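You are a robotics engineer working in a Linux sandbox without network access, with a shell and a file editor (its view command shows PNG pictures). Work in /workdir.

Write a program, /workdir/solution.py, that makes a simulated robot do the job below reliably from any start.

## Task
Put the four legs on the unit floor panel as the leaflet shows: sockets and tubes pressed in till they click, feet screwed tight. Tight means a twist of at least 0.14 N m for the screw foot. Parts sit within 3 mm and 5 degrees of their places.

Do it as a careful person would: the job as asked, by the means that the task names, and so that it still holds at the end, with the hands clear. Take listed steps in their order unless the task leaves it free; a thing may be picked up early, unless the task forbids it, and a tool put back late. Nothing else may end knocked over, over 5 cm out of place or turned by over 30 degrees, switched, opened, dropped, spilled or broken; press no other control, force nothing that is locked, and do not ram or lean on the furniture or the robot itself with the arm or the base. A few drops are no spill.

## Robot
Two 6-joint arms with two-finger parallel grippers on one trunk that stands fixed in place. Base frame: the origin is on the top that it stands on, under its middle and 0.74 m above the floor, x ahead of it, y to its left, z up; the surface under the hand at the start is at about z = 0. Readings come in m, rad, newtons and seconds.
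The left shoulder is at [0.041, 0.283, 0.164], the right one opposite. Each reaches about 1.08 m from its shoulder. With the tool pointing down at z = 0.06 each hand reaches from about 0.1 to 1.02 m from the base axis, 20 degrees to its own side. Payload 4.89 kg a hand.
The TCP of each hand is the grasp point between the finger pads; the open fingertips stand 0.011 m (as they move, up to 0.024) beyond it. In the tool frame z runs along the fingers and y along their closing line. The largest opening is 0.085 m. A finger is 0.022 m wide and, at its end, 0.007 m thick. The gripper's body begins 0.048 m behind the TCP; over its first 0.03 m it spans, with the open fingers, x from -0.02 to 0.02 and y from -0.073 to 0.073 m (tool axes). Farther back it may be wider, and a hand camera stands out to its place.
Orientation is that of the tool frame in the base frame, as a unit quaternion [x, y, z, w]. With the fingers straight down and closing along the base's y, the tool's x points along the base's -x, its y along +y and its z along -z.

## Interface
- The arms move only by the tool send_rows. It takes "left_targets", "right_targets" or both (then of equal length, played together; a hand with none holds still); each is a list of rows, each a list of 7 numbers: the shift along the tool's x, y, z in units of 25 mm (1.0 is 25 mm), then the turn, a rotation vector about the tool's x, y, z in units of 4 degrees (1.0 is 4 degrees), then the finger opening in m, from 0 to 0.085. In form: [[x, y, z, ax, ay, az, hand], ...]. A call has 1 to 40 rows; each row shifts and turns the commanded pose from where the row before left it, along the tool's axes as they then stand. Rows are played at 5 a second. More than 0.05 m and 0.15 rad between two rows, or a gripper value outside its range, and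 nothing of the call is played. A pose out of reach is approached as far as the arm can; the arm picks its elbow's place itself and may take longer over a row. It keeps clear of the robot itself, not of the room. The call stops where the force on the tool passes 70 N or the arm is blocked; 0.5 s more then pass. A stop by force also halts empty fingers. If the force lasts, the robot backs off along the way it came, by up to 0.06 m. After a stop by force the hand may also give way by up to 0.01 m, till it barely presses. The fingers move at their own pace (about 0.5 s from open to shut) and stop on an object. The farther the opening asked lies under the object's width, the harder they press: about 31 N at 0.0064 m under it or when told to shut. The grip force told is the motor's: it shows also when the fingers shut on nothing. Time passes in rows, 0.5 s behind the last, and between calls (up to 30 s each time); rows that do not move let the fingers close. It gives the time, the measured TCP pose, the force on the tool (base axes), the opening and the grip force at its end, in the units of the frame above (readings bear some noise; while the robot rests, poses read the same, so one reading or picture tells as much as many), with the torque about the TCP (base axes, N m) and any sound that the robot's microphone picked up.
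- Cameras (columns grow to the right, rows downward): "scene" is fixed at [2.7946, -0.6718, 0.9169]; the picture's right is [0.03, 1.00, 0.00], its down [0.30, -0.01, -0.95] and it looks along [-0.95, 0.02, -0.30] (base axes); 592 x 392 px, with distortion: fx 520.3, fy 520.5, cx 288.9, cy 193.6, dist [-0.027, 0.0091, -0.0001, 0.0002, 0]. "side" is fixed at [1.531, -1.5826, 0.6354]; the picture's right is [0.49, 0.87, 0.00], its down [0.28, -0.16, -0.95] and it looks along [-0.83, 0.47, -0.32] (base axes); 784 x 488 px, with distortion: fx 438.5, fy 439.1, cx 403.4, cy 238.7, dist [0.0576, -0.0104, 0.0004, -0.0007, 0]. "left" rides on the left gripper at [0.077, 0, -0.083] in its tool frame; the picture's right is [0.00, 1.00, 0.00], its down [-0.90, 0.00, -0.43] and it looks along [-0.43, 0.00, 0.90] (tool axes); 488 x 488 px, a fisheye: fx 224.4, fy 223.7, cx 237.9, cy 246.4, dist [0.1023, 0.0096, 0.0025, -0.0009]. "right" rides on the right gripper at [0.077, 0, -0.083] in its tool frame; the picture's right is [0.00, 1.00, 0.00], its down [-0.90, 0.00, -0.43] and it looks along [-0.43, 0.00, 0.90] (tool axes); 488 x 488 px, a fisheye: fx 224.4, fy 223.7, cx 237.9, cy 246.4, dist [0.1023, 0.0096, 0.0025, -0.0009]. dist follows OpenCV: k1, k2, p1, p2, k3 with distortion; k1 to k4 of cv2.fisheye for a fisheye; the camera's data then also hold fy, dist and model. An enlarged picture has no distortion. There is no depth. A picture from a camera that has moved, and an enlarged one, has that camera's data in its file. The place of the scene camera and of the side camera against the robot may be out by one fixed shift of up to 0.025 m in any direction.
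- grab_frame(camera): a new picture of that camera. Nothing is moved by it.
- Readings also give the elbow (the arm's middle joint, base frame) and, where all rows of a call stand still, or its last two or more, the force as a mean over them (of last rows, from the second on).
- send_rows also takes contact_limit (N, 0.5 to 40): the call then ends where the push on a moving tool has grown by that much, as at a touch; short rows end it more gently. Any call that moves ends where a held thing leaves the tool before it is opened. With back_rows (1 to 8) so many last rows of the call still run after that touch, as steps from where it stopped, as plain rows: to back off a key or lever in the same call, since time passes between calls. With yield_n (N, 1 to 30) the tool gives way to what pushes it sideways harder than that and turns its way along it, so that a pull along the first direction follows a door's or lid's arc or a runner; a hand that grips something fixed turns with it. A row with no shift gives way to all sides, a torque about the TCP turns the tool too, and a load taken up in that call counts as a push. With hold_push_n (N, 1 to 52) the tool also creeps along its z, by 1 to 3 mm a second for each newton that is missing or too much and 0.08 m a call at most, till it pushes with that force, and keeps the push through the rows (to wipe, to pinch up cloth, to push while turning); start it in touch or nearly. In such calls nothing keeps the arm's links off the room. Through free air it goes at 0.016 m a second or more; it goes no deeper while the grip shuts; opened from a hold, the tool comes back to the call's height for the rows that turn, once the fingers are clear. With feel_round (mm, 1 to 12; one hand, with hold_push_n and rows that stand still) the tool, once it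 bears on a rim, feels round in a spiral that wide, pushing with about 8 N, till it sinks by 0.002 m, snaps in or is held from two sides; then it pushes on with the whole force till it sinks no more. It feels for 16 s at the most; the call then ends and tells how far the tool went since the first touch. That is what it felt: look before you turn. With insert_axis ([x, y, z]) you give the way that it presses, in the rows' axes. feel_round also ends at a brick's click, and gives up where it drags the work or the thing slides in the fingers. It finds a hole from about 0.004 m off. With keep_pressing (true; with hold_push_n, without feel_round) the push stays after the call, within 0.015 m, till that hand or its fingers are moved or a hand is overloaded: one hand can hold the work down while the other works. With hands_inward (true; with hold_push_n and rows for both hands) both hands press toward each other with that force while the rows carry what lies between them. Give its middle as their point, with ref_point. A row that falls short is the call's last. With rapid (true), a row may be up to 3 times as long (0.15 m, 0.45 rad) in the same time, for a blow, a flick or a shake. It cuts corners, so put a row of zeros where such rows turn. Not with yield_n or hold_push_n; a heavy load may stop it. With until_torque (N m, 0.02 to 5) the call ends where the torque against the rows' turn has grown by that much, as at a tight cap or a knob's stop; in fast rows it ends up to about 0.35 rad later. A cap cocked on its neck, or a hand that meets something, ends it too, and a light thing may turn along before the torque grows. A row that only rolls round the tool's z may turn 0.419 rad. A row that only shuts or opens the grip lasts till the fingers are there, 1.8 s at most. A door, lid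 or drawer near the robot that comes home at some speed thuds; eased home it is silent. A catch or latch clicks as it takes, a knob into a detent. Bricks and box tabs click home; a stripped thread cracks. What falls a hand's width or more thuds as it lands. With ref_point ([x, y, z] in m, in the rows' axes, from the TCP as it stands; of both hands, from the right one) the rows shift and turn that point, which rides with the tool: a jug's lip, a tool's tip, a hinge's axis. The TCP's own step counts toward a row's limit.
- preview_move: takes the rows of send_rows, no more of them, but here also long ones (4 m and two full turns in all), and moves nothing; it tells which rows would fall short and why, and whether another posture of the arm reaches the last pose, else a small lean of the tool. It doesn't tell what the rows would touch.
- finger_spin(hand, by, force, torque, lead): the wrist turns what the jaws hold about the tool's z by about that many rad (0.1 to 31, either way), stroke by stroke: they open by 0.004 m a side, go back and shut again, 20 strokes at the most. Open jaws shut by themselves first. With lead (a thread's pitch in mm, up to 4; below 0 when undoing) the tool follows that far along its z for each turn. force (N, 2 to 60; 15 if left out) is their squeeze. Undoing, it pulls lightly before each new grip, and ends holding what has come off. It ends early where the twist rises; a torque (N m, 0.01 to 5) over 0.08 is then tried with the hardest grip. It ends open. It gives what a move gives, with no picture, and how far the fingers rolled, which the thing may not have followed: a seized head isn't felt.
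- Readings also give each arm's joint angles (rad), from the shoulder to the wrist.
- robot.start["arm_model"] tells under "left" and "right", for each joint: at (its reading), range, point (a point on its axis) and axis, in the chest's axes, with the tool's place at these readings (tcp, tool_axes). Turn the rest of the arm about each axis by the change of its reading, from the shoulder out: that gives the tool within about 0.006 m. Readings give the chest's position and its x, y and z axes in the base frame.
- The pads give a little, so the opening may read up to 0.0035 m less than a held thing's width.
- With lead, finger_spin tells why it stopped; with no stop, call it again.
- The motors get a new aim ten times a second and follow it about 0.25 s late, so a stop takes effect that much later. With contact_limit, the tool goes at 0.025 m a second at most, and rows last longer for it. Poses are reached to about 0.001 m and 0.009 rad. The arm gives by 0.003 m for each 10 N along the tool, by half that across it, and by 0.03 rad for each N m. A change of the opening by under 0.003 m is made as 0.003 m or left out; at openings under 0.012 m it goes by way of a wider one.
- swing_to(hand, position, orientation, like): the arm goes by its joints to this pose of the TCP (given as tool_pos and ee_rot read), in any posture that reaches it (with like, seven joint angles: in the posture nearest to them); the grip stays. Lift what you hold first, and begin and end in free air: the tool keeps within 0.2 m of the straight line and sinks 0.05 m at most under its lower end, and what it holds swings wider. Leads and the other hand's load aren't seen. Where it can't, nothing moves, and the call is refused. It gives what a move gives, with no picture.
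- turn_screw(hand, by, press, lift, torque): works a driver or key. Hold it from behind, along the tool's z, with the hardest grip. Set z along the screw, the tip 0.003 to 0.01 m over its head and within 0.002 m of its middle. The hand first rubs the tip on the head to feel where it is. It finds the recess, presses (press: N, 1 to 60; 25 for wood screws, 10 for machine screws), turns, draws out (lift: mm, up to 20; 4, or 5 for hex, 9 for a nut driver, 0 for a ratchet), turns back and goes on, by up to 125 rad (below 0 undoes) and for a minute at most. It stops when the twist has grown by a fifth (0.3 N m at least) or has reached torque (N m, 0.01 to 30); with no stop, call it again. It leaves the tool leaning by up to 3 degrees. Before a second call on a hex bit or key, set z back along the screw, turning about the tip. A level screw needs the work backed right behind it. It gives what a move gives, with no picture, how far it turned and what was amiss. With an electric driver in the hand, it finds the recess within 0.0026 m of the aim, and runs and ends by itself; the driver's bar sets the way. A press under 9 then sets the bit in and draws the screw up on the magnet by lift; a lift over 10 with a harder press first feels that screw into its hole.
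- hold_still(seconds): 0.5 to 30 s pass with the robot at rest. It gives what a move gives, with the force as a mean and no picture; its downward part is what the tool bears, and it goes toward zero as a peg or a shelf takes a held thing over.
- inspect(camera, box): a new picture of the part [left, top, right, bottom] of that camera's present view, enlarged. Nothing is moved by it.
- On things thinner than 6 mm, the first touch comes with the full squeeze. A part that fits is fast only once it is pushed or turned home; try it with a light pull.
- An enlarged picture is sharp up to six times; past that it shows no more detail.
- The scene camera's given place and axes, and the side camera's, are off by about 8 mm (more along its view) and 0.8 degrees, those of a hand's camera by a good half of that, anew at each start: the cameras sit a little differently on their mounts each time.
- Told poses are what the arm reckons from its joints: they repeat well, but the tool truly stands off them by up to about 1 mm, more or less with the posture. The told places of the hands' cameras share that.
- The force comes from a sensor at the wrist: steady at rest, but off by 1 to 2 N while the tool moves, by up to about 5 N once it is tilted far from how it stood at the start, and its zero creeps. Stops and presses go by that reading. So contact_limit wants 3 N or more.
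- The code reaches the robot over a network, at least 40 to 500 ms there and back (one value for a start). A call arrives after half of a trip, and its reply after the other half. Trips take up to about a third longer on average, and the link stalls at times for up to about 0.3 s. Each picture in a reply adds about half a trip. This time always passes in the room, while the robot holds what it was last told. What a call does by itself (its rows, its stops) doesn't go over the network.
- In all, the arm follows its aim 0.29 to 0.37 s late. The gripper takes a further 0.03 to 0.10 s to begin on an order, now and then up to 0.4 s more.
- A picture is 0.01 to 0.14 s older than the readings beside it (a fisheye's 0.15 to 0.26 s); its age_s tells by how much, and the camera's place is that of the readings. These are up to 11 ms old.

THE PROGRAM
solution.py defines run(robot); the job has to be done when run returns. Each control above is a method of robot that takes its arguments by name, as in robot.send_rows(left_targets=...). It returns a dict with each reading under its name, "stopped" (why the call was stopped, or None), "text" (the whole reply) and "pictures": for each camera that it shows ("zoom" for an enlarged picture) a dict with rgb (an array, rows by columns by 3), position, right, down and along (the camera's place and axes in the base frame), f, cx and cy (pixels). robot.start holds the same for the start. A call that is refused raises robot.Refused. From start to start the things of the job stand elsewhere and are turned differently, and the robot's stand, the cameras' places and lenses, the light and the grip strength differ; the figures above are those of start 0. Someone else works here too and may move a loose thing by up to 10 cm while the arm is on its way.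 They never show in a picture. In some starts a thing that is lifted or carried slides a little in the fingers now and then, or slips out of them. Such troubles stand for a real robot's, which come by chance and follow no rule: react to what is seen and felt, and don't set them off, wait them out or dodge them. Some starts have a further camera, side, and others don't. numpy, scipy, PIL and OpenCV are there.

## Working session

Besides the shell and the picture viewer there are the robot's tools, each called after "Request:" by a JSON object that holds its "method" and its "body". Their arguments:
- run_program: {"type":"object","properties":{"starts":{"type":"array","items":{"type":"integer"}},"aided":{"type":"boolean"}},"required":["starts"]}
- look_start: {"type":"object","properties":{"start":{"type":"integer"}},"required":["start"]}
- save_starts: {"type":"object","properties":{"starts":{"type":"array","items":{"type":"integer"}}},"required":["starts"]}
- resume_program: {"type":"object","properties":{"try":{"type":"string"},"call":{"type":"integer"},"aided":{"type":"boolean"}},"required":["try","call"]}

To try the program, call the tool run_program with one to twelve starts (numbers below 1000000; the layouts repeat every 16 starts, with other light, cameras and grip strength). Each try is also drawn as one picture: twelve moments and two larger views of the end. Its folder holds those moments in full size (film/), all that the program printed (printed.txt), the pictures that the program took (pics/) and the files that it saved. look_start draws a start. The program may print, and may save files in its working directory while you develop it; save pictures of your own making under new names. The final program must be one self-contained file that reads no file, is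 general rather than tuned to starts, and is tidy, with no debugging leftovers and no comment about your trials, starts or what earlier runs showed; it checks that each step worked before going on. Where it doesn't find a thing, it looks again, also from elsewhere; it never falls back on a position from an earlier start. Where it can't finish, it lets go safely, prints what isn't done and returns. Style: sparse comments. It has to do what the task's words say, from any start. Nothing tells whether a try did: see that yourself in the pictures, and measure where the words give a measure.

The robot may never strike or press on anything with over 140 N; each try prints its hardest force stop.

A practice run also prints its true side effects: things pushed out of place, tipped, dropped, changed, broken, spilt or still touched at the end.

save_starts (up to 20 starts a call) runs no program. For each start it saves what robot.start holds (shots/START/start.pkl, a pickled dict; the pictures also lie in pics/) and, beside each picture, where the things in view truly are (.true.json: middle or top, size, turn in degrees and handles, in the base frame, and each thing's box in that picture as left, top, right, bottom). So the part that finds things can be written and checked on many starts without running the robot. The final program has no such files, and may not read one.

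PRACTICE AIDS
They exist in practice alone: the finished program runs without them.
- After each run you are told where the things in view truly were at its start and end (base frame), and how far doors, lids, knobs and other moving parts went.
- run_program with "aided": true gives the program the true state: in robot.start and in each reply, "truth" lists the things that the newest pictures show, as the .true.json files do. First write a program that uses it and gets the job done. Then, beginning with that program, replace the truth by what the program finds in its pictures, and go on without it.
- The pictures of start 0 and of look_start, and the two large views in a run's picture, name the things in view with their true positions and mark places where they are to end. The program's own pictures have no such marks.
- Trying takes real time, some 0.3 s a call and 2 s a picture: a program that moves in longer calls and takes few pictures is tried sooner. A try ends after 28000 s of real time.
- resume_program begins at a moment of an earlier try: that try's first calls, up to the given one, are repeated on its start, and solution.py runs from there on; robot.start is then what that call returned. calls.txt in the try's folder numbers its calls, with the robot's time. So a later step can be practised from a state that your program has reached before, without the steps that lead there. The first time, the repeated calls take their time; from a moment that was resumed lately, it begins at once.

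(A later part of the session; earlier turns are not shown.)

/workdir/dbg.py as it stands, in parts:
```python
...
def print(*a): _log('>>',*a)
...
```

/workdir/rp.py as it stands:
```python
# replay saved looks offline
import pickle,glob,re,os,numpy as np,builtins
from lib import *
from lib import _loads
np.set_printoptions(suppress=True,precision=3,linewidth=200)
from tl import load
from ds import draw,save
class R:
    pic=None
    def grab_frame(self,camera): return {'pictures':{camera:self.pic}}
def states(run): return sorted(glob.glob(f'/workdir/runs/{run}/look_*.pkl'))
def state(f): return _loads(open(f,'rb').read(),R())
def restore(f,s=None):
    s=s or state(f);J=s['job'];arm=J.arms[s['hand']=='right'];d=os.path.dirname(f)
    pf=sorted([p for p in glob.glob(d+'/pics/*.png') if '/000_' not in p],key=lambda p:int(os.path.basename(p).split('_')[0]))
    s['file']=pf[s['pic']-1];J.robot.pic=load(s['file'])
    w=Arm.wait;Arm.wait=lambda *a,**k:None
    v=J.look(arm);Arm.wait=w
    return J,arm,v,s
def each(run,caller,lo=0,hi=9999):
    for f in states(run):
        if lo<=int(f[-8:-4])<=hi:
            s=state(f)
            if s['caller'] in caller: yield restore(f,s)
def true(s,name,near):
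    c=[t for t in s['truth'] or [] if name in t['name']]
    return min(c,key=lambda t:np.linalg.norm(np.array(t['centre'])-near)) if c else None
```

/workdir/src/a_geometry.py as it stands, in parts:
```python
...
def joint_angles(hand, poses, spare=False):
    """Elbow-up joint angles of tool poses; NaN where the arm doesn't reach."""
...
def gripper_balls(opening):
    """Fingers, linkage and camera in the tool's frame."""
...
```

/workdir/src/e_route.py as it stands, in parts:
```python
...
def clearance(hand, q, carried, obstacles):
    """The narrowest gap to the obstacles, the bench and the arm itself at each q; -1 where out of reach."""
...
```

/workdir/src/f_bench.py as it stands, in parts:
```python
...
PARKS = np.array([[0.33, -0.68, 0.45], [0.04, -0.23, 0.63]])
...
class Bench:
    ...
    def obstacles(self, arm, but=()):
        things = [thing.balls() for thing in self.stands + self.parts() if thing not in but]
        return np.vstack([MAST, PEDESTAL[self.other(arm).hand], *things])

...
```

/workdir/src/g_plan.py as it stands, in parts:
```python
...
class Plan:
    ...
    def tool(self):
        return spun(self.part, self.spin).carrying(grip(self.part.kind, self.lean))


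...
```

View /workdir/runs/021_start14/film.png

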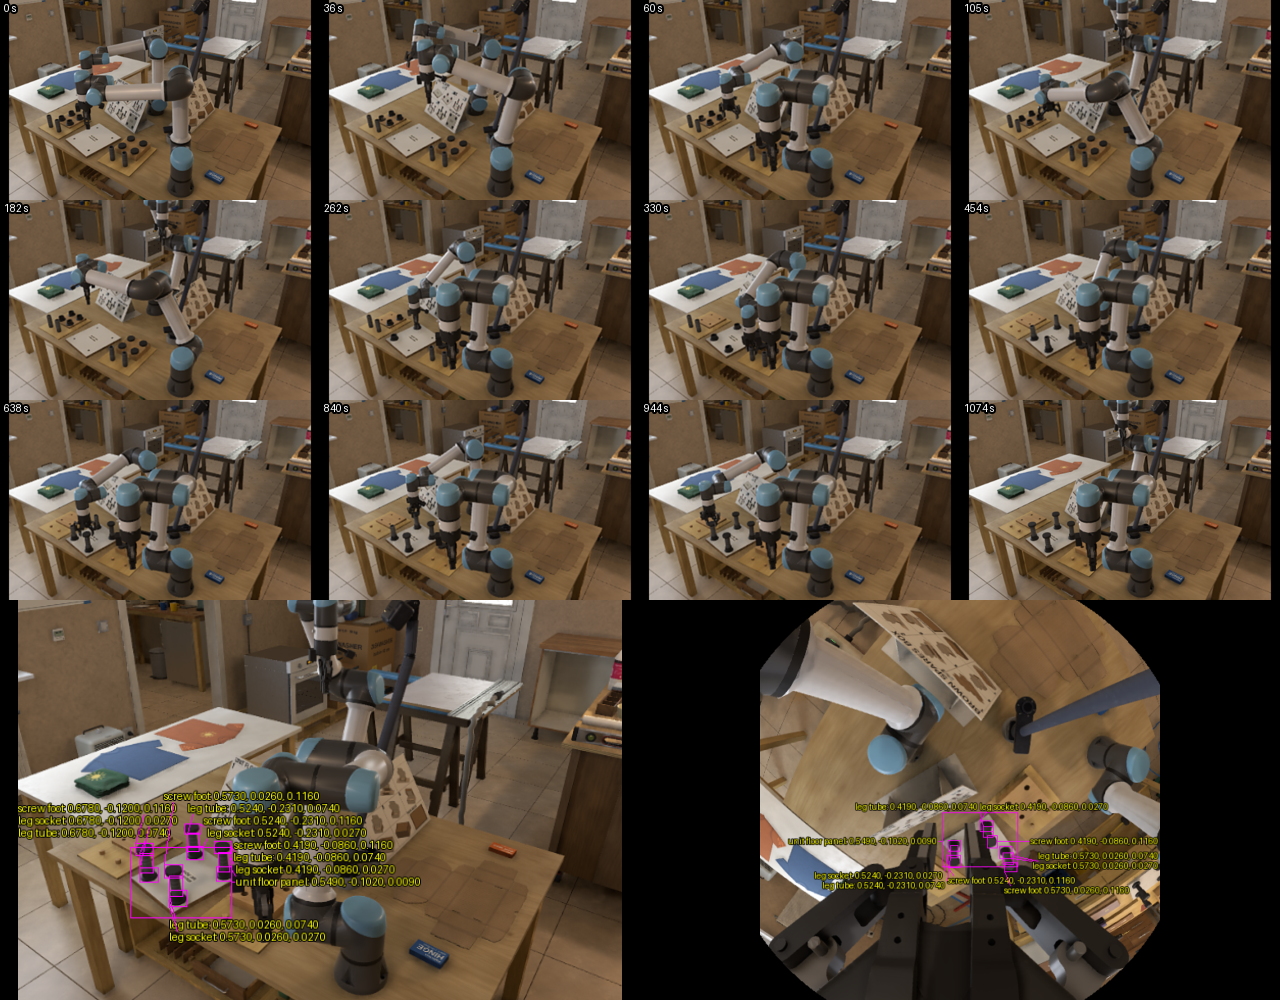

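```bash
cd /workdir; cat > sm.sh <<'E'
#!/bin/bash
for d in "$@"; do f=$d/printed.txt; echo "== $d: snaps $(grep -c snap $f) feel $(grep -c 'feel=' $f) push8 $(grep -c 'hold=8 p' $f) tight $(grep 'feel_height' $f | awk '{printf $4" "}') $(tail -n1 $f)"; grep -E '>>|corrected|Traceback|Error|lay |survey|heard.*(thud|crack)' $f | cut -c1-220; done
E
chmod +x sm.sh; ./sm.sh runs/021_*; grep -v 'unti=' runs/021_start6/printed.txt | cut -c1-170 | sed -n 1,50p
```

```text
== runs/021_start14: snaps 8 feel 0 push8 1 tight 0.1414 0.1412 0.1412 0.1413  [555 1074s] end
[555 1074s] >> done
== runs/021_start2: snaps 8 feel 0 push8 2 tight 0.1420 0.1420 0.1420 0.1421  [566 1151s] end
[197 390s] hold err [-1.6  0.1  6.4] corrected by [-0.  0. -7.] [ 0. -0.  0.]
[213 420s] hold err [-0.6 -0.2  5.1] corrected by [-0. -0. -5.] [-0. -0. -0.]
[566 1151s] >> done
== runs/021_start6: snaps 8 feel 2 push8 4 tight 0.1422 0.1423 0.1422 0.1424  [500 984s] end
[500 984s] >> done
== runs/021_start8: snaps 8 feel 3 push8 5 tight 0.1420 0.1419 0.1419 0.1419  [503 1035s] end
[503 1035s] >> done
[30 46s] find_stands [(array([ 0.2962, -0.3226]), 124.0)]
[52 85s] calibrate right [-0.3 -3.2 -0.3 -6.4 -1.2  3. ] views 7
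[74 123s] calibrate left [  6.3  -2.7 -10.2   4.4  -2.1   0.7] views 7
[74 123s] follow_stands [(array([ 0.296 , -0.3246]), 123.8)]
[74 123s] find_parts missing [0, 0, 0] []
[75 138s] pick socket [ 0.6721 -0.3077  0.032 ] left spin 315 lean 15 hole 2 cost 1.18
[85 163s] hold err [ 1.1 -0.8 -0.1] 
[88 169s]    l cont=5 p=[ 0.3848 -0.0981  0.0516] F=[-0.5 -0.7  1.6] Tz=0.04 w=0.0403 the force on the tool changed by as  
[89 172s]    l hold=24 p=[ 0.3848 -0.0981  0.0501] F=[-4.5  4.4 23.8] Tz=-0.02 w=0.0403  ['heard: snap']
[91 175s] pick socket [ 0.7406 -0.246   0.032 ] left spin 330 lean 15 hole 1 cost 1.20
[101 195s] hold err [ 1.5  0.1 -0.6] 
[104 200s]    l cont=5 p=[0.5166 0.0364 0.0601] F=[-1.5 -0.5  0.6] Tz=0.03 w=0.0419 the force on the tool changed by as  
[105 202s]    l hold=8 p=[0.5161 0.0366 0.0515] F=[-1.2 -0.2  1.6] Tz=0.04 w=0.0419  
[106 204s]    l hold=24 p=[0.5167 0.0368 0.0494] F=[-5.7  5.3 23.1] Tz=0.07 w=0.0419  ['heard: snap']
[108 208s] pick socket [ 0.7392 -0.3822  0.032 ] left spin 120 lean -45 hole 3 cost 3.62
[118 228s] hold err [ 0.5 -0.9 -0.2] 
[121 234s]    l cont=5 p=[ 0.523  -0.2215  0.0599] F=[ 1.4  0.6 -0.3] Tz=-0.02 w=0.0416 the force on the tool changed by as  
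[122 236s]    l hold=8 p=[ 0.5227 -0.2218  0.0558] F=[ 1.4  0.4 -1.3] Tz=-0.06 w=0.0416  
[123 238s]    l hold=24 p=[ 0.5229 -0.2217  0.0495] F=[-8.5  6.1 24.7] Tz=-0.06 w=0.0416  ['heard: snap']
[125 242s] pick socket [ 0.8077 -0.3201  0.032 ] left spin 315 lean 45 hole 0 cost 3.70
[135 260s] hold err [ 1.5 -1.2  0.2] 
[138 266s]    l cont=5 p=[ 0.64   -0.0865  0.0613] F=[-3.6 -1.4  1.5] Tz=0.32 w=0.0403 the force on the tool changed by as  
[139 267s]    l hold=8 p=[ 0.6398 -0.0863  0.0613] F=[-3.8 -0.6  7.4] Tz=0.29 w=0.0403  
[140 271s]    l hold=8 feel=4 p=[ 0.6412 -0.086   0.0506] F=[-3.3 -0.8  2.5] Tz=0.29 w=0.0403 it sank and bears again, or is held  ['left : [0.0016, 0.0003, -0.0106]']
[141 273s]    l hold=24 p=[ 0.6417 -0.0857  0.0491] F=[-5.7  2.  24.6] Tz=0.31 w=0.04  ['heard: snap']
[143 277s] pick tube [0.4422 0.1929 0.059 ] left spin 345 lean -0 hole 1 cost 0.06
[153 295s] hold err [ 0.8 -0.4  0.2] 
[156 303s]    l cont=5 p=[0.5199 0.0349 0.0992] F=[0.5 0.5 0.9] Tz=0.01 w=0.0317 the force on the tool changed by as  
[157 305s]    l hold=24 p=[0.5204 0.0349 0.0955] F=[-1.8  2.5 19.9] Tz=0.17 w=0.0317  ['heard: snap']
[159 308s] pick tube [0.3674 0.2582 0.059 ] left spin 0 lean -0 hole 2 cost 0.26
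[169 328s] hold err [ 1.3 -1.   0. ] 
[172 336s]    l cont=5 p=[ 0.3874 -0.1011  0.0987] F=[-0.1 -0.1  1.4] Tz=0.01 w=0.0307 the force on the tool changed by as  
[173 338s]    l hold=24 p=[ 0.3877 -0.1015  0.0972] F=[-2.6  5.  22.9] Tz=-0.11 w=0.0307  ['heard: snap']
[175 342s] pick tube [ 0.8143 -0.1804  0.059 ] left spin 330 lean 25 hole 3 cost 1.41
[185 361s] hold err [ 1.6 -1.8  0.3] 
[188 368s]    l cont=5 p=[ 0.5133 -0.2235  0.1019] F=[-1.6 -1.4  1.4] Tz=0.14 w=0.032 the force on the tool changed by as  
[189 371s]    l hold=24 p=[ 0.5134 -0.2235  0.1006] F=[-4.6  2.2 23.6] Tz=0.12 w=0.032  ['heard: snap']
[191 374s] pick tube [ 0.8801 -0.2544  0.059 ] left spin 315 lean 45 hole 0 cost 3.45
[203 394s] hold err [ 3.3 -0.4 -0.3] 
[206 399s]    l cont=5 p=[ 0.6388 -0.0889  0.1242] F=[-3.1 -1.8  2.2] Tz=0.27 w=0.0307 the force on the tool changed by as  
[207 401s]    l hold=8 p=[ 0.6386 -0.0892  0.1242] F=[-3.6 -1.9  7.4] Tz=0.26 w=0.0307  
[208 408s]    l hold=8 feel=4 p=[ 0.6416 -0.0881  0.1012] F=[-3.9 -1.7  3.4] Tz=0.24 w=0.0304 it sank and bears again, or is held  ['left : [0.0028, 0.0012, -0.0229]']
[209 410s]    l hold=24 p=[ 0.6413 -0.0879  0.0999] F=[-5.1  0.8 24.5] Tz=0.14 w=0.0304  ['heard: snap']
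[211 413s] pick foot [0.3027 0.1847 0.037 ] left spin 0 lean -0 hole 1 cost 0.16
[222 432s] hold err [ 0.1  0.1 -0.1] 
[225 439s]    l cont=5 p=[0.5198 0.0353 0.1596] F=[-0.1  0.2  0.6] Tz=0.01 w=0.0536 the force on the tool changed by as  
[227 442s] screw hole 1
[283 551s] stroke tight Tz=0.22
[287 559s]    l cont=4 p=[0.5191 0.0338 0.1648] F=[-0.1  0.   1.6] Tz=0.0 w=0.02 the force on the tool changed by as  
[288 560s] feel_height 0.1422
```

Request:
{"method": "run_program", "body": {"starts": [29,17,19,20,21,23], "aided": true}}

```text
start 29: the program ran to its end; ended at 966 s after 511 calls; force stops 0; side effects: none; picture: runs/022_start29/film.png
truly, at the start (base frame, m): unit floor panel middle [0.513, 0.179, 0.009], turned 134.0 degrees; leg socket middle [0.728, -0.082, 0.032], turned 138.0 degrees; leg tube middle [0.856, 0.058, 0.059], turned 138.0 degrees; screw foot middle [0.305, 0.331, 0.037], turned 134.0 degrees; leg socket middle [0.654, -0.015, 0.032], turned 138.0 degrees; leg tube middle [0.441, 0.464, 0.059], turned 134.0 degrees; screw foot middle [0.236, 0.403, 0.037], turned 134.0 degrees; leg socket middle [0.79, -0.014, 0.032], turned 138.0 degrees; leg tube middle [0.782, 0.126, 0.059], turned 138.0 degrees; screw foot middle [0.371, 0.395, 0.037], turned 134.0 degrees; leg socket middle [0.716, 0.053, 0.032], turned 138.0 degrees; leg tube middle [0.372, 0.535, 0.059], turned 134.0 degrees; screw foot middle [0.301, 0.467, 0.037], turned 134.0 degrees; unit floor leaflet middle [0.302, -0.075, 0.133], turned 140.0 degrees
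truly, at the end (base frame, m): unit floor panel middle [0.513, 0.178, 0.009], turned 132.0 degrees; leg socket middle [0.503, 0.047, 0.027], turned 151.0 degrees; leg tube middle [0.643, 0.176, 0.074], turned 134.0 degrees; screw foot middle [0.381, 0.18, 0.116], turned 114.0 degrees; leg socket middle [0.381, 0.18, 0.027], turned 166.0 degrees; leg tube middle [0.381, 0.18, 0.074], turned 89.0 degrees; screw foot middle [0.503, 0.047, 0.116], turned 157.0 degrees; leg socket middle [0.643, 0.176, 0.027], turned 151.0 degrees; leg tube middle [0.503, 0.047, 0.074], turned 122.0 degrees; screw foot middle [0.643, 0.176, 0.116], turned 111.0 degrees; leg socket middle [0.522, 0.308, 0.027], turned 151.0 degrees; leg tube middle [0.522, 0.308, 0.074], turned 88.0 degrees; screw foot middle [0.522, 0.308, 0.116], turned 99.0 degrees
truly, parts that move: brown spares box left lid wing turns from 90 (shut) to 0 (open) degrees: 0 at the start, 0 to 0 on the way, 0 at the end; brown spares box tuck flap turns from 90 (shut) to 0 (open) degrees: -0 at the start, -0 to -0 on the way, -0 at the end
ed by as  
[300 562s] screw hole 2
[309 586s]    l hold=4 unti=0.08 p=[0.3816 0.1792 0.1479] F=[-0.4  1.2  3.3] Tz=-0.02 w=0.0536  
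[317 609s]    l hold=4 unti=0.08 p=[0.3819 0.1795 0.1437] F=[-0.4 -0.2  4. ] Tz=-0.02 w=0.0532  
[325 632s]    l hold=4 unti=0.08 p=[0.3816 0.1796 0.1393] F=[-0.6  0.2  3.7] Tz=0.0 w=0.0528  
[336 654s]    l hold=4 unti=0.08 p=[0.3818 0.1797 0.1373] F=[-0.2 -0.1  1.2] Tz=-0.13 w=0.0532 the torque grew by the amount asked; 
[356 672s] stroke tight Tz=0.17
[360 680s]    l cont=4 p=[0.3822 0.1796 0.1644] F=[0.1 0.  1.4] Tz=-0.04 w=0.0199 the force on the tool changed by as  
[361 681s] feel_height 0.1418
[361 681s] pick foot [0.3007 0.4666 0.037 ] left spin 45 lean -15 hole 1 cost 0.42
[371 700s] hold err [-1.3 -0.6  0.3] 
[374 706s]    l cont=5 p=[0.5248 0.3087 0.1613] F=[ 0.2 -0.7  1.4] Tz=-0.07 w=0.054 the force on the tool changed by as  
[376 709s] screw hole 1
[385 731s]    l hold=4 unti=0.08 p=[0.5219 0.3083 0.1482] F=[-0.5 -0.1  3.6] Tz=-0.02 w=0.0532  
[393 750s]    l hold=4 unti=0.08 p=[0.522  0.3085 0.1445] F=[0.1 0.  3.9] Tz=-0.01 w=0.0536  
[401 772s]    l hold=4 unti=0.08 p=[0.5218 0.3086 0.14  ] F=[-0.9  0.2  3.7] Tz=-0.01 w=0.0536  
[409 790s]    l hold=4 unti=0.08 p=[0.5217 0.3084 0.1368] F=[-0.3  0.   1. ] Tz=-0.13 w=0.0528 the torque grew by the amount asked; 
[426 805s] stroke tight Tz=0.15
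[430 813s]    l cont=4 p=[0.5218 0.3087 0.1643] F=[-0.3 -0.1  1.6] Tz=-0.03 w=0.0199 the force on the tool changed by as  
[431 814s] feel_height 0.1417
[431 814s] pick foot [0.2347 0.4022 0.037 ] left spin 0 lean -25 hole 3 cost 1.25
[442 834s] hold err [-0.7 -0.2 -0.4] 
[445 841s]    l cont=5 p=[0.5077 0.0489 0.1622] F=[ 0.3 -0.9  1.7] Tz=-0.1 w=0.054 the force on the tool changed by as  
[447 844s] screw hole 3
[456 864s]    l hold=4 unti=0.08 p=[0.5035 0.0474 0.1484] F=[3.4 1.2 2. ] Tz=0.0 w=0.0532  
[464 883s]    l hold=4 unti=0.08 p=[0.5028 0.0472 0.1442] F=[-1.   0.1  3. ] Tz=-0.01 w=0.0536  
[472 908s]    l hold=4 unti=0.08 p=[0.5031 0.0471 0.1407] F=[-0.3 -0.2  3.4] Tz=0.0 w=0.0536  
[480 928s]    l hold=4 unti=0.08 p=[0.5029 0.0473 0.1372] F=[-0.1 -0.1  0.8] Tz=-0.11 w=0.0528 the torque grew by the amount asked; 
[503 948s] stroke tight Tz=0.18
[507 956s]    l cont=4 p=[0.5028 0.0474 0.1644] F=[-0.6 -0.2  1. ] Tz=-0.03 w=0.0199 the force on the tool changed by as  
[508 957s] feel_height 0.1418
[510 962s]    l cont=10 p=[0.503  0.0472 0.2561] F=[-0.4 -0.1 -0.7] Tz=-0.03 w=0.042  
[511 966s] >> done
[511 966s] end

start 17: the program ran to its end; ended at 979 s after 500 calls; force stops 0; side effects: none; picture: runs/022_start17/film.png
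truly, at the start (base frame, m): unit floor panel middle [0.496, -0.081, 0.009], turned 130.0 degrees; leg socket middle [0.716, -0.357, 0.032], turned 133.0 degrees; leg tube middle [0.856, -0.229, 0.059], turned 133.0 degrees; screw foot middle [0.293, 0.06, 0.037], turned 135.0 degrees; leg socket middle [0.649, -0.284, 0.032], turned 133.0 degrees; leg tube middle [0.428, 0.194, 0.059], turned 135.0 degrees; screw foot middle [0.223, 0.131, 0.037], turned 135.0 degrees; leg socket middle [0.784, -0.295, 0.032], turned 133.0 degrees; leg tube middle [0.789, -0.155, 0.059], turned 133.0 degrees; screw foot middle [0.359, 0.125, 0.037], turned 135.0 degrees; leg socket middle [0.716, -0.221, 0.032], turned 133.0 degrees; leg tube middle [0.357, 0.265, 0.059], turned 135.0 degrees; screw foot middle [0.288, 0.196, 0.037], turned 135.0 degrees; unit floor parts board middle [0.756, -0.253, 0.013], turned 133.0 degrees; unit floor leaflet middle [0.315, -0.345, 0.133], turned 122.0 degrees; unit floor parts board middle [0.329, 0.166, 0.023], turned 135.0 degrees
truly, at the end (base frame, m): unit floor panel middle [0.498, -0.08, 0.009], turned 130.0 degrees; leg socket middle [0.482, -0.21, 0.027], turned 132.0 degrees; leg tube middle [0.628, -0.089, 0.074], turned 148.0 degrees; screw foot middle [0.482, -0.21, 0.116], turned 142.0 degrees; leg socket middle [0.367, -0.072, 0.027], turned 163.0 degrees; leg tube middle [0.513, 0.05, 0.074], turned 119.0 degrees; screw foot middle [0.367, -0.072, 0.116], turned 129.0 degrees; leg socket middle [0.628, -0.089, 0.027], turned 133.0 degrees; leg tube middle [0.482, -0.21, 0.074], turned 118.0 degrees; screw foot middle [0.628, -0.089, 0.116], turned 129.0 degrees; leg socket middle [0.513, 0.05, 0.027], turned 162.0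 degrees; leg tube middle [0.367, -0.072, 0.074], turned 91.0 degrees; screw foot middle [0.513, 0.05, 0.116], turned 129.0 degrees
truly, parts that move: brown spares box left lid wing turns from 90 (shut) to 0 (open) degrees: 0 at the start, 0 to 0 on the way, 0 at the end; brown spares box tuck flap turns from 90 (shut) to 0 (open) degrees: -0 at the start, -0 to -0 on the way, -0 at the end
d=4 unti=0.08 p=[ 0.3652 -0.0717  0.1487] F=[-0.6 -0.4  3.6] Tz=0.04 w=0.0536  
[311 616s]    l hold=4 unti=0.08 p=[ 0.3652 -0.0717  0.1444] F=[-0.4 -0.8  3.7] Tz=0.04 w=0.0531  
[319 636s]    l hold=4 unti=0.08 p=[ 0.3652 -0.0714  0.141 ] F=[ 0.2 -0.3  4.1] Tz=0.04 w=0.0531  
[327 657s]    l hold=4 unti=0.08 p=[ 0.3651 -0.0712  0.1386] F=[ 0.3 -0.4  1. ] Tz=-0.09 w=0.0536 the torque grew by the amount asked; 
[347 676s] stroke tight Tz=0.21
[351 684s]    l cont=4 p=[ 0.3651 -0.0712  0.1644] F=[ 0.1 -0.5  2.5] Tz=0.01 w=0.0197 the force on the tool changed by as  
[352 685s] feel_height 0.1418
[352 685s] pick foot [0.3581 0.1256 0.037 ] left spin 0 lean -0 hole 0 cost 0.26
[363 705s] hold err [-0.3 -0.1 -0.5] 
[366 712s]    l cont=5 p=[ 0.6268 -0.0885  0.1593] F=[ 0.3 -0.9  1.3] Tz=0.01 w=0.0539 the force on the tool changed by as  
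[368 715s] screw hole 0
[377 740s]    l hold=4 unti=0.08 p=[ 0.6277 -0.0894  0.1483] F=[ 4.  -2.5  4.9] Tz=0.04 w=0.0531  
[385 760s]    l hold=4 unti=0.08 p=[ 0.6269 -0.0897  0.1437] F=[-0.2 -0.8  3.8] Tz=0.03 w=0.0531  
[393 782s]    l hold=4 unti=0.08 p=[ 0.6268 -0.0899  0.1392] F=[ 1.4 -1.4  3.7] Tz=0.04 w=0.0536  
[401 801s]    l hold=4 unti=0.08 p=[ 0.627  -0.0898  0.136 ] F=[ 0.3 -0.3  1.4] Tz=-0.1 w=0.0536 the torque grew by the amount asked; 
[418 817s] stroke tight Tz=0.23
[422 825s]    l cont=4 p=[ 0.627  -0.0897  0.1643] F=[ 0.9 -1.2  1.7] Tz=0.02 w=0.0203 the force on the tool changed by as  
[423 826s] feel_height 0.1417
[423 826s] pick foot [0.2928 0.0605 0.037 ] left spin 315 lean -0 hole 3 cost 0.22
[434 846s] hold err [-0.3 -0.2 -0.4] 
[437 853s]    l cont=5 p=[ 0.4803 -0.2095  0.1583] F=[ 0.1 -1.4  1.2] Tz=0.01 w=0.0539 the force on the tool changed by as  
[439 855s] screw hole 3
[448 877s]    l hold=4 unti=0.08 p=[ 0.4831 -0.2103  0.1488] F=[ 2.6 -1.8  2.8] Tz=0.04 w=0.0531  
[456 899s]    l hold=4 unti=0.08 p=[ 0.4818 -0.2105  0.1443] F=[-0.3 -0.2  3.8] Tz=0.03 w=0.0536  
[464 923s]    l hold=4 unti=0.08 p=[ 0.4818 -0.2103  0.1399] F=[ 0.3 -1.1  3.6] Tz=0.04 w=0.0536  
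[472 941s]    l hold=4 unti=0.08 p=[ 0.4819 -0.2104  0.1367] F=[ 1.1 -0.9  2. ] Tz=-0.11 w=0.0528 the torque grew by the amount asked; 
[492 960s] stroke tight Tz=0.19
[496 968s]    l cont=4 p=[ 0.4819 -0.2101  0.1644] F=[-0.1 -1.7  1.8] Tz=0.01 w=0.02 the force on the tool changed by as  
[497 969s] feel_height 0.1418
[499 973s]    l cont=10 p=[ 0.4818 -0.2108  0.2569] F=[-0.1 -0.9 -0.3] Tz=-0.02 w=0.042  
[500 979s] >> done
[500 979s] end

start 19: the program ran to its end; ended at 119 s after 65 calls; force stops 0; side effects: none; picture: runs/022_start19/film.png
truly, at the start (base frame, m): unit floor panel middle [0.512, -0.099, 0.009], turned 137.0 degrees; leg socket middle [0.735, -0.37, 0.032], turned 137.0 degrees; leg tube middle [0.866, -0.231, 0.059], turned 137.0 degrees; screw foot middle [0.293, 0.06, 0.037], turned 135.0 degrees; leg socket middle [0.663, -0.301, 0.032], turned 137.0 degrees; leg tube middle [0.428, 0.194, 0.059], turned 135.0 degrees; screw foot middle [0.223, 0.131, 0.037], turned 135.0 degrees; leg socket middle [0.799, -0.303, 0.032], turned 137.0 degrees; leg tube middle [0.793, -0.163, 0.059], turned 137.0 degrees; screw foot middle [0.359, 0.125, 0.037], turned 135.0 degrees; leg socket middle [0.726, -0.234, 0.032], turned 137.0 degrees; leg tube middle [0.357, 0.265, 0.059], turned 135.0 degrees; screw foot middle [0.288, 0.196, 0.037], turned 135.0 degrees; unit floor leaflet middle [0.301, -0.331, 0.133], turned 120.0 degrees; unit floor parts board middle [0.768, -0.263, 0.013], turned 137.0 degrees; unit floor parts board middle [0.329, 0.166, 0.023], turned 135.0 degrees
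truly, at the end (base frame, m): unit floor panel middle [0.512, -0.099, 0.009], turned 137.0 degrees; leg socket middle [0.735, -0.37, 0.032], turned 137.0 degrees; leg tube middle [0.866, -0.231, 0.059], turned 137.0 degrees; screw foot middle [0.293, 0.06, 0.037], turned 135.0 degrees; leg socket middle [0.663, -0.301, 0.032], turned 137.0 degrees; leg tube middle [0.428, 0.194, 0.059], turned 135.0 degrees; screw foot middle [0.223, 0.131, 0.037], turned 135.0 degrees; leg socket middle [0.799, -0.303, 0.032], turned 137.0 degrees; leg tube middle [0.793, -0.163, 0.059], turned 137.0 degrees; screw foot middle [0.359, 0.125, 0.037], turned 135.0 degrees; leg socket middle [0.726, -0.234, 0.032], turned 137.0 degrees; leg tube middle [0.357, 0.265, 0.059], turned 135.0 degrees; screw foot middle [0.288, 0.196, 0.037], turned 135.0 degrees; unit floor leaflet middle [0.301, -0.331, 0.133], turned 120.0 degrees; unit floor parts board middle [0.768, -0.263, 0.013], turned 137.0 degrees; unit floor parts board middle [0.329, 0.166, 0.023], turned 135.0 degrees
cent call last):
  File "solution.py", line 1480, in run
    job.work();job.leave();print(job.undone() or 'done')
    ~~~~~~~~^^
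  File "solution.py", line 1358, in work
    self.step()
    ~~~~~~~~~^^
  File "solution.py", line 1438, in g
    return f(self,*a,**k)
  File "solution.py", line 1332, in step
    self.explore()
    ~~~~~~~~~~~~^^
  File "solution.py", line 913, in explore
    views = left + right + self.calibrate(self.arms[1], right) + self.calibrate(self.arms[0], left)
                                                                 ~~~~~~~~~~~~~~^^^^^^^^^^^^^^^^^^^^
  File "solution.py", line 1427, in g
    r=f(self,*a,**k)
  File "solution.py", line 897, in calibrate
    views += self.look_round(arm, self.panel.origin, 0.32, (1.6, 0, -1.6))
             ~~~~~~~~~~~~~~~^^^^^^^^^^^^^^^^^^^^^^^^^^^^^^^^^^^^^^^^^^^^^^
  File "solution.py", line 785, in look_round
    self.park(self.other(arm))
    ~~~~~~~~~^^^^^^^^^^^^^^^^^
  File "solution.py", line 773, in park
    if np.linalg.norm(arm.tool.origin - place) < 0.01 or self.travel(arm, Frame(place, tool_axes(np.zeros(6)))):
                                                         ~~~~~~~~~~~^^^^^^^^^^^^^^^^^^^^^^^^^^^^^^^^^^^^^^^^^^^
  File "solution.py", line 766, in travel
    legs = route(arm.hand, arm.tool.pose, goal.pose, arm.carried(), obstacles, loaded=bool(arm.held))
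  File "solution.py", line 710, in route
    for legs in ways():
                ~~~~^^
  File "solution.py", line 705, in ways
    if np.abs(joint_angles(hand, tool_at(hand, via).pose, spare=True) - via).max() < 0.01:
                                 ^^^^^^^^^^^^^^^^^^^^^^^
  File "solution.py", line 63, in pose
    return np.r_[self.origin, Rotation.from_matrix(self.axes * [-1, 1, -1]).as_euler("ZYX") * [1, -1, 1]]
                              ~~~~~~~~~~~~~~~~~~~~^^^^^^^^^^^^^^^^^^^^^^^^^
  File "scipy/spatial/transform/_rotation.pyx", line 1159, in scipy.spatial.transform._rotation.Rotation.from_matrix
    u, s, vh = gufunc(a, signature=signature)
               ~~~~~~^^^^^^^^^^^^^^^^^^^^^^^^
    raise LinAlgError("SVD did not converge")
numpy.linalg.LinAlgError: SVD did not converge

[65 118s] end

start 20: the program ran to its end; ended at 124 s after 65 calls; force stops 0; side effects: none; picture: runs/022_start20/film.png
truly, at the start (base frame, m): unit floor panel middle [0.55, -0.032, 0.009], turned 133.0 degrees; leg socket middle [0.74, -0.376, 0.032], turned 133.0 degrees; leg tube middle [0.878, -0.246, 0.059], turned 133.0 degrees; screw foot middle [0.286, 0.068, 0.037], turned 133.0 degrees; leg socket middle [0.671, -0.304, 0.032], turned 133.0 degrees; leg tube middle [0.425, 0.197, 0.059], turned 133.0 degrees; screw foot middle [0.218, 0.141, 0.037], turned 133.0 degrees; leg socket middle [0.807, -0.313, 0.032], turned 133.0 degrees; leg tube middle [0.809, -0.173, 0.059], turned 133.0 degrees; screw foot middle [0.353, 0.131, 0.037], turned 133.0 degrees; leg socket middle [0.738, -0.241, 0.032], turned 133.0 degrees; leg tube middle [0.357, 0.271, 0.059], turned 133.0 degrees; screw foot middle [0.285, 0.204, 0.037], turned 133.0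 degrees; unit floor leaflet middle [0.297, -0.318, 0.133], turned 120.0 degrees; unit floor parts board middle [0.778, -0.271, 0.013], turned 133.0 degrees
truly, at the end (base frame, m): unit floor panel middle [0.55, -0.032, 0.009], turned 133.0 degrees; leg socket middle [0.74, -0.376, 0.032], turned 133.0 degrees; leg tube middle [0.878, -0.246, 0.059], turned 133.0 degrees; screw foot middle [0.286, 0.068, 0.037], turned 133.0 degrees; leg socket middle [0.671, -0.304, 0.032], turned 133.0 degrees; leg tube middle [0.425, 0.197, 0.059], turned 133.0 degrees; screw foot middle [0.218, 0.141, 0.037], turned 133.0 degrees; leg socket middle [0.807, -0.313, 0.032], turned 133.0 degrees; leg tube middle [0.809, -0.173, 0.059], turned 133.0 degrees; screw foot middle [0.353, 0.131, 0.037], turned 133.0 degrees; leg socket middle [0.738, -0.241, 0.032], turned 133.0 degrees; leg tube middle [0.357, 0.271, 0.059], turned 133.0 degrees; screw foot middle [0.285, 0.204, 0.037], turned 133.0 degrees; unit floor parts board middle [0.325, 0.173, 0.023], turned 133.0 degrees; unit floor parts board middle [0.778, -0.271, 0.013], turned 133.0 degrees; unit floor leaflet middle [0.297, -0.318, 0.133], turned 120.0 degrees
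cent call last):
  File "solution.py", line 1480, in run
    job.work();job.leave();print(job.undone() or 'done')
    ~~~~~~~~^^
  File "solution.py", line 1358, in work
    self.step()
    ~~~~~~~~~^^
  File "solution.py", line 1438, in g
    return f(self,*a,**k)
  File "solution.py", line 1332, in step
    self.explore()
    ~~~~~~~~~~~~^^
  File "solution.py", line 913, in explore
    views = left + right + self.calibrate(self.arms[1], right) + self.calibrate(self.arms[0], left)
                                                                 ~~~~~~~~~~~~~~^^^^^^^^^^^^^^^^^^^^
  File "solution.py", line 1427, in g
    r=f(self,*a,**k)
  File "solution.py", line 897, in calibrate
    views += self.look_round(arm, self.panel.origin, 0.32, (1.6, 0, -1.6))
             ~~~~~~~~~~~~~~~^^^^^^^^^^^^^^^^^^^^^^^^^^^^^^^^^^^^^^^^^^^^^^
  File "solution.py", line 785, in look_round
    self.park(self.other(arm))
    ~~~~~~~~~^^^^^^^^^^^^^^^^^
  File "solution.py", line 773, in park
    if np.linalg.norm(arm.tool.origin - place) < 0.01 or self.travel(arm, Frame(place, tool_axes(np.zeros(6)))):
                                                         ~~~~~~~~~~~^^^^^^^^^^^^^^^^^^^^^^^^^^^^^^^^^^^^^^^^^^^
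  File "solution.py", line 766, in travel
    legs = route(arm.hand, arm.tool.pose, goal.pose, arm.carried(), obstacles, loaded=bool(arm.held))
  File "solution.py", line 710, in route
    for legs in ways():
                ~~~~^^
  File "solution.py", line 705, in ways
    if np.abs(joint_angles(hand, tool_at(hand, via).pose, spare=True) - via).max() < 0.01:
                                 ^^^^^^^^^^^^^^^^^^^^^^^
  File "solution.py", line 63, in pose
    return np.r_[self.origin, Rotation.from_matrix(self.axes * [-1, 1, -1]).as_euler("ZYX") * [1, -1, 1]]
                              ~~~~~~~~~~~~~~~~~~~~^^^^^^^^^^^^^^^^^^^^^^^^^
  File "scipy/spatial/transform/_rotation.pyx", line 1159, in scipy.spatial.transform._rotation.Rotation.from_matrix
    u, s, vh = gufunc(a, signature=signature)
               ~~~~~~^^^^^^^^^^^^^^^^^^^^^^^^
    raise LinAlgError("SVD did not converge")
numpy.linalg.LinAlgError: SVD did not converge

[65 123s] end

start 21: the program ran to its end; ended at 1009 s after 511 calls; force stops 0; side effects: none; picture: runs/022_start21/film.png
truly, at the start (base frame, m): unit floor panel middle [0.508, -0.095, 0.009], turned 140.0 degrees; leg socket middle [0.732, -0.378, 0.032], turned 135.0 degrees; leg tube middle [0.867, -0.244, 0.059], turned 135.0 degrees; screw foot middle [0.293, 0.06, 0.037], turned 135.0 degrees; leg socket middle [0.662, -0.307, 0.032], turned 135.0 degrees; leg tube middle [0.428, 0.194, 0.059], turned 135.0 degrees; screw foot middle [0.223, 0.131, 0.037], turned 135.0 degrees; leg socket middle [0.797, -0.313, 0.032], turned 135.0 degrees; leg tube middle [0.796, -0.173, 0.059], turned 135.0 degrees; screw foot middle [0.359, 0.125, 0.037], turned 135.0 degrees; leg socket middle [0.727, -0.242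, 0.032], turned 135.0 degrees; leg tube middle [0.357, 0.265, 0.059], turned 135.0 degrees; screw foot middle [0.288, 0.196, 0.037], turned 135.0 degrees; unit floor parts board middle [0.329, 0.166, 0.023], turned 135.0 degrees; unit floor leaflet middle [0.306, -0.366, 0.133], turned 121.0 degrees; unit floor parts board middle [0.768, -0.272, 0.013], turned 135.0 degrees
truly, at the end (base frame, m): unit floor panel middle [0.515, -0.09, 0.009], turned 140.0 degrees; leg socket middle [0.523, -0.221, 0.027], turned 45.0 degrees; leg tube middle [0.644, -0.076, 0.074], turned 165.0 degrees; screw foot middle [0.523, -0.221, 0.116], turned 144.0 degrees; leg socket middle [0.384, -0.106, 0.027], turned 135.0 degrees; leg tube middle [0.384, -0.106, 0.074], turned 104.0 degrees; screw foot middle [0.384, -0.106, 0.116], turned 128.0 degrees; leg socket middle [0.644, -0.076, 0.027], turned 150.0 degrees; leg tube middle [0.523, -0.221, 0.074], turned 120.0 degrees; screw foot middle [0.644, -0.076, 0.116], turned 126.0 degrees; leg socket middle [0.506, 0.04, 0.027], turned 135.0 degrees; leg tube middle [0.506, 0.04, 0.074], turned 106.0 degrees; screw foot middle [0.506, 0.04, 0.116], turned 131.0 degrees
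truly, parts that move: brown spares box left lid wing turns from 90 (shut) to 0 (open) degrees: 0 at the start, 0 to 0 on the way, 0 at the end; brown spares box tuck flap turns from 90 (shut) to 0 (open) degrees: -0 at the start, -0 to -0 on the way, -0 at the end
unti=0.08 p=[ 0.3792 -0.1059  0.1397] F=[ 0.2 -0.5  3.6] Tz=0.03 w=0.0532  
[327 654s]    l hold=4 unti=0.08 p=[ 0.3792 -0.1055  0.1366] F=[-0.1  0.2  1. ] Tz=-0.08 w=0.0536 the torque grew by the amount asked; 
[350 675s] stroke tight Tz=0.23
[354 684s]    l cont=4 p=[ 0.3792 -0.1055  0.1652] F=[0.7 0.4 0.9] Tz=0.0 w=0.0196 the force on the tool changed by as  
[355 685s] feel_height 0.1426
[355 685s] pick foot [0.3591 0.1256 0.037 ] left spin 0 lean -0 hole 0 cost 0.26
[366 706s] hold err [ 0.4  0.  -0.3] 
[369 712s]    l cont=5 p=[ 0.6402 -0.0775  0.1599] F=[-0.4 -0.9  0.7] Tz=0.01 w=0.0539 the force on the tool changed by as  
[371 715s] screw hole 0
[380 742s]    l hold=4 unti=0.08 p=[ 0.644  -0.0774  0.1486] F=[5.7 0.2 3.5] Tz=0.04 w=0.0532  
[388 760s]    l hold=4 unti=0.08 p=[ 0.64   -0.0782  0.1439] F=[-6.  -0.6  3.9] Tz=0.03 w=0.0532  
[396 782s]    l hold=4 unti=0.08 p=[ 0.6408 -0.0779  0.1392] F=[-1.7 -0.2  5. ] Tz=0.03 w=0.0536  
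[404 801s]    l hold=4 unti=0.08 p=[ 0.6415 -0.0772  0.136 ] F=[0.5 0.  0.7] Tz=-0.12 w=0.0536 the torque grew by the amount asked; 
[424 819s] stroke tight Tz=0.2
[428 827s]    l cont=4 p=[ 0.6415 -0.0776  0.1653] F=[0.1 0.1 0.4] Tz=0.0 w=0.0196 the force on the tool changed by as  
[429 828s] feel_height 0.1427
[429 828s] pick foot [0.2941 0.0606 0.037 ] left spin 315 lean -0 hole 3 cost 0.27
[440 849s] hold err [-0.2  0.3 -0.4] 
[443 854s]    l cont=5 p=[ 0.5193 -0.2217  0.1777] F=[-1.5  0.4 -0.4] Tz=-0.02 w=0.0539 the force on the tool changed by as  
[444 856s]    l hold=8 p=[ 0.5192 -0.2216  0.1692] F=[-3.2  1.   2.1] Tz=0.0 w=0.0539  
[445 874s]    l hold=8 feel=4 p=[ 0.5204 -0.2214  0.1598] F=[-1.6  1.7  6.8] Tz=0.01 w=0.0539  ['left : [0.0001, 0.0007, -0.0006]']
[447 878s] screw hole 3
[456 903s]    l hold=4 unti=0.08 p=[ 0.5239 -0.2211  0.1486] F=[2.3 0.2 3. ] Tz=0.02 w=0.0532  
[464 927s]    l hold=4 unti=0.08 p=[ 0.5225 -0.2215  0.1436] F=[-0.7 -3.5  4. ] Tz=0.01 w=0.0536  
[472 949s]    l hold=4 unti=0.08 p=[ 0.5226 -0.2215  0.1382] F=[ 0.5 -4.4  2.9] Tz=0.02 w=0.0536  
[480 969s]    l hold=4 unti=0.08 p=[ 0.5229 -0.222   0.1351] F=[0.4 0.  0.6] Tz=-0.1 w=0.0528 the torque grew by the amount asked; 
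[503 990s] stroke tight Tz=0.2
[507 998s]    l cont=4 p=[ 0.523  -0.2218  0.1654] F=[0.2 0.  0.8] Tz=-0.02 w=0.0199 the force on the tool changed by as  
[508 999s] feel_height 0.1428
[510 1003s]    l cont=10 p=[ 0.5219 -0.2215  0.2541] F=[ 1.2  0.5 -1.1] Tz=-0.03 w=0.042  
[511 1009s] >> done
[511 1009s] end

start 23: the program ran to its end; ended at 986 s after 506 calls; force stops 0; side effects: none; picture: runs/022_start23/film.png
truly, at the start (base frame, m): unit floor panel middle [0.559, -0.057, 0.009], turned 139.0 degrees; leg socket middle [0.733, -0.37, 0.032], turned 138.0 degrees; leg tube middle [0.861, -0.229, 0.059], turned 138.0 degrees; screw foot middle [0.293, 0.06, 0.037], turned 135.0 degrees; leg socket middle [0.659, -0.302, 0.032], turned 138.0 degrees; leg tube middle [0.428, 0.194, 0.059], turned 135.0 degrees; screw foot middle [0.223, 0.131, 0.037], turned 135.0 degrees; leg socket middle [0.795, -0.302, 0.032], turned 138.0 degrees; leg tube middle [0.787, -0.162, 0.059], turned 138.0 degrees; screw foot middle [0.359, 0.125, 0.037], turned 135.0 degrees; leg socket middle [0.721, -0.234, 0.032], turned 138.0 degrees; leg tube middle [0.357, 0.265, 0.059], turned 135.0 degrees; screw foot middle [0.288, 0.196, 0.037], turned 135.0 degrees; unit floor parts board middle [0.329, 0.166, 0.023], turned 135.0 degrees; unit floor leaflet middle [0.289, -0.32, 0.133], turned 126.0 degrees; unit floor parts board middle [0.763, -0.262, 0.013], turned 138.0 degrees
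truly, at the end (base frame, m): unit floor panel middle [0.562, -0.053, 0.009], turned 139.0 degrees; leg socket middle [0.567, -0.184, 0.027], turned 137.0 degrees; leg tube middle [0.692, -0.041, 0.074], turned 167.0 degrees; screw foot middle [0.567, -0.184, 0.116], turned 141.0 degrees; leg socket middle [0.431, -0.066, 0.027], turned 137.0 degrees; leg tube middle [0.431, -0.066, 0.074], turned 104.0 degrees; screw foot middle [0.431, -0.066, 0.116], turned 144.0 degrees; leg socket middle [0.692, -0.041, 0.027], turned 152.0 degrees; leg tube middle [0.567, -0.184, 0.074], turned 126.0 degrees; screw foot middle [0.692, -0.041, 0.116], turned 144.0 degrees; leg socket middle [0.556, 0.077, 0.027], turned 154.0 degrees; leg tube middle [0.556, 0.077, 0.074], turned 122.0 degrees; screw foot middle [0.556, 0.077, 0.116], turned 144.0 degrees
truly, parts that move: brown spares box left lid wing turns from 90 (shut) to 0 (open) degrees: 0 at the start, 0 to 0 on the way, 0 at the end; brown spares box tuck flap turns from 90 (shut) to 0 (open) degrees: -0 at the start, -0 to -0 on the way, -0 at the end
   l hold=4 unti=0.08 p=[ 0.4276 -0.0665  0.1479] F=[-8.2  0.4  6. ] Tz=0.03 w=0.0533  
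[311 616s]    l hold=4 unti=0.08 p=[ 0.4289 -0.0662  0.1434] F=[-0.9  0.4  2.5] Tz=0.04 w=0.0535  
[319 639s]    l hold=4 unti=0.08 p=[ 0.4289 -0.0661  0.139 ] F=[-1.2  0.5  2.5] Tz=0.05 w=0.0535  
[327 657s]    l hold=4 unti=0.08 p=[ 0.4288 -0.0659  0.1359] F=[-0.8  0.8  0.4] Tz=-0.11 w=0.0528 the torque grew by the amount asked; 
[344 674s] stroke tight Tz=0.23
[348 682s]    l cont=4 p=[ 0.4287 -0.066   0.1638] F=[-0.1  0.5  0.7] Tz=0.02 w=0.0199 the force on the tool changed by as  
[349 683s] feel_height 0.1412
[349 683s] pick foot [0.3585 0.1259 0.037 ] left spin 0 lean -0 hole 0 cost 0.30
[360 705s] hold err [-0.2 -0.1 -0.9] 
[363 712s]    l cont=5 p=[ 0.6902 -0.0431  0.1592] F=[-0.2  0.2  0.9] Tz=0.0 w=0.054 the force on the tool changed by as  
[365 714s] screw hole 0
[374 735s]    l hold=4 unti=0.08 p=[ 0.6908 -0.043   0.1485] F=[3.2 2.3 2.2] Tz=0.04 w=0.0535  
[382 755s]    l hold=4 unti=0.08 p=[ 0.6903 -0.0432  0.1442] F=[-0.7  1.   2.5] Tz=0.04 w=0.0535  
[390 776s]    l hold=4 unti=0.08 p=[ 0.6902 -0.043   0.1402] F=[-1.2  1.1  4.8] Tz=0.03 w=0.0528  
[398 797s]    l hold=4 unti=0.08 p=[ 0.6901 -0.0429  0.1368] F=[0.3 0.6 1.1] Tz=-0.07 w=0.0535 the torque grew by the amount asked; 
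[421 818s] stroke tight Tz=0.2
[425 827s]    l cont=4 p=[ 0.6904 -0.0431  0.1635] F=[-0.3  0.8  1.5] Tz=0.02 w=0.0197 the force on the tool changed by as  
[426 828s] feel_height 0.1409
[426 828s] pick foot [0.2934 0.0608 0.037 ] left spin 315 lean -0 hole 3 cost 0.27
[437 848s] hold err [-0.4  0.3 -0.3] 
[440 854s]    l cont=5 p=[ 0.5648 -0.1841  0.1587] F=[-0.6  0.2  1.2] Tz=0.01 w=0.054 the force on the tool changed by as  
[442 857s] screw hole 3
[451 880s]    l hold=4 unti=0.08 p=[ 0.5665 -0.1842  0.1481] F=[-3.8  1.5  3.8] Tz=0.04 w=0.0533  
[459 902s]    l hold=4 unti=0.08 p=[ 0.5668 -0.1839  0.1437] F=[-0.2  1.1  5.2] Tz=0.03 w=0.0535  
[467 927s]    l hold=4 unti=0.08 p=[ 0.5667 -0.1841  0.1395] F=[-0.4  0.5  3.4] Tz=0.03 w=0.0535  
[475 944s]    l hold=4 unti=0.08 p=[ 0.5666 -0.184   0.1365] F=[-0.3 -0.2  1.5] Tz=-0.1 w=0.0528 the torque grew by the amount asked; 
[498 966s] stroke tight Tz=0.25
[502 974s]    l cont=4 p=[ 0.5668 -0.1846  0.1634] F=[-1.1  0.7  1.2] Tz=0.01 w=0.0199 the force on the tool changed by as  
[503 975s] feel_height 0.1408
[505 980s]    l cont=10 p=[ 0.5663 -0.1841  0.2548] F=[ 0.   0.  -0.4] Tz=-0.02 w=0.042  
[506 986s] >> done
[506 986s] end
```

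```bash
cd /workdir; ./sm.sh runs/022_start{29,17,21,23}; python3 - <<'E'
from rp import *
import glob
f=states('022_start19')[-1]
s=state(f);J=s['job']
for a in J.arms: builtins.print(a.hand,a.tool.pose,a.joints,joint_angles(a.hand,a.tool.pose,True))
a=J.arms[1]
for p in PARKS: builtins.print(joint_angles('right',np.r_[p,0,0,0]),clearance('right',joint_angles('right',np.r_[p,0,0,0]),gripper_balls(.085),J.obstacles(a)))
E
grep -c . runs/011_start29/calls.txt; grep -n -i -E 'left the|slip|thud|leaves' runs/011_start29/printed.txt | cut -c1-200 | head
```

```text
== runs/022_start29: snaps 8 feel 1 push8 2 tight 0.1415 0.1418 0.1417 0.1418  [511 966s] end
[511 966s] >> done
== runs/022_start17: snaps 8 feel 1 push8 2 tight 0.1418 0.1418 0.1417 0.1418  [500 979s] end
[500 979s] >> done
== runs/022_start21: snaps 8 feel 2 push8 5 tight 0.1425 0.1426 0.1427 0.1428  [511 1009s] end
[169 329s] hold err [ 1.9 -0.8 -4. ] corrected by [-0.   0.   4.5] [ 0. -0. -0.]
[511 1009s] >> done
== runs/022_start23: snaps 8 feel 2 push8 3 tight 0.1409 0.1412 0.1409 0.1408  [506 986s] end
[506 986s] >> done
left [ 0.512 -0.099  0.19   1.742 -0.001  0.002] [0.658 0.487 1.365 1.85  1.569 2.4  ] [[0.657 0.486 1.364 1.85  1.569 2.4  ]]
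right [ 0.039 -0.23   0.63   0.004  0.004  0.004] [ 0.899 -0.45   1.045  0.599  1.571  0.897] [[ 0.902 -0.451  1.045  0.601  1.571  0.898]]
[[-1.132 -0.293  1.55   1.257  1.571 -1.132]] [0.008]
[[ 0.898 -0.446  1.041  0.595  1.571  0.898]] [0.084]
159
```

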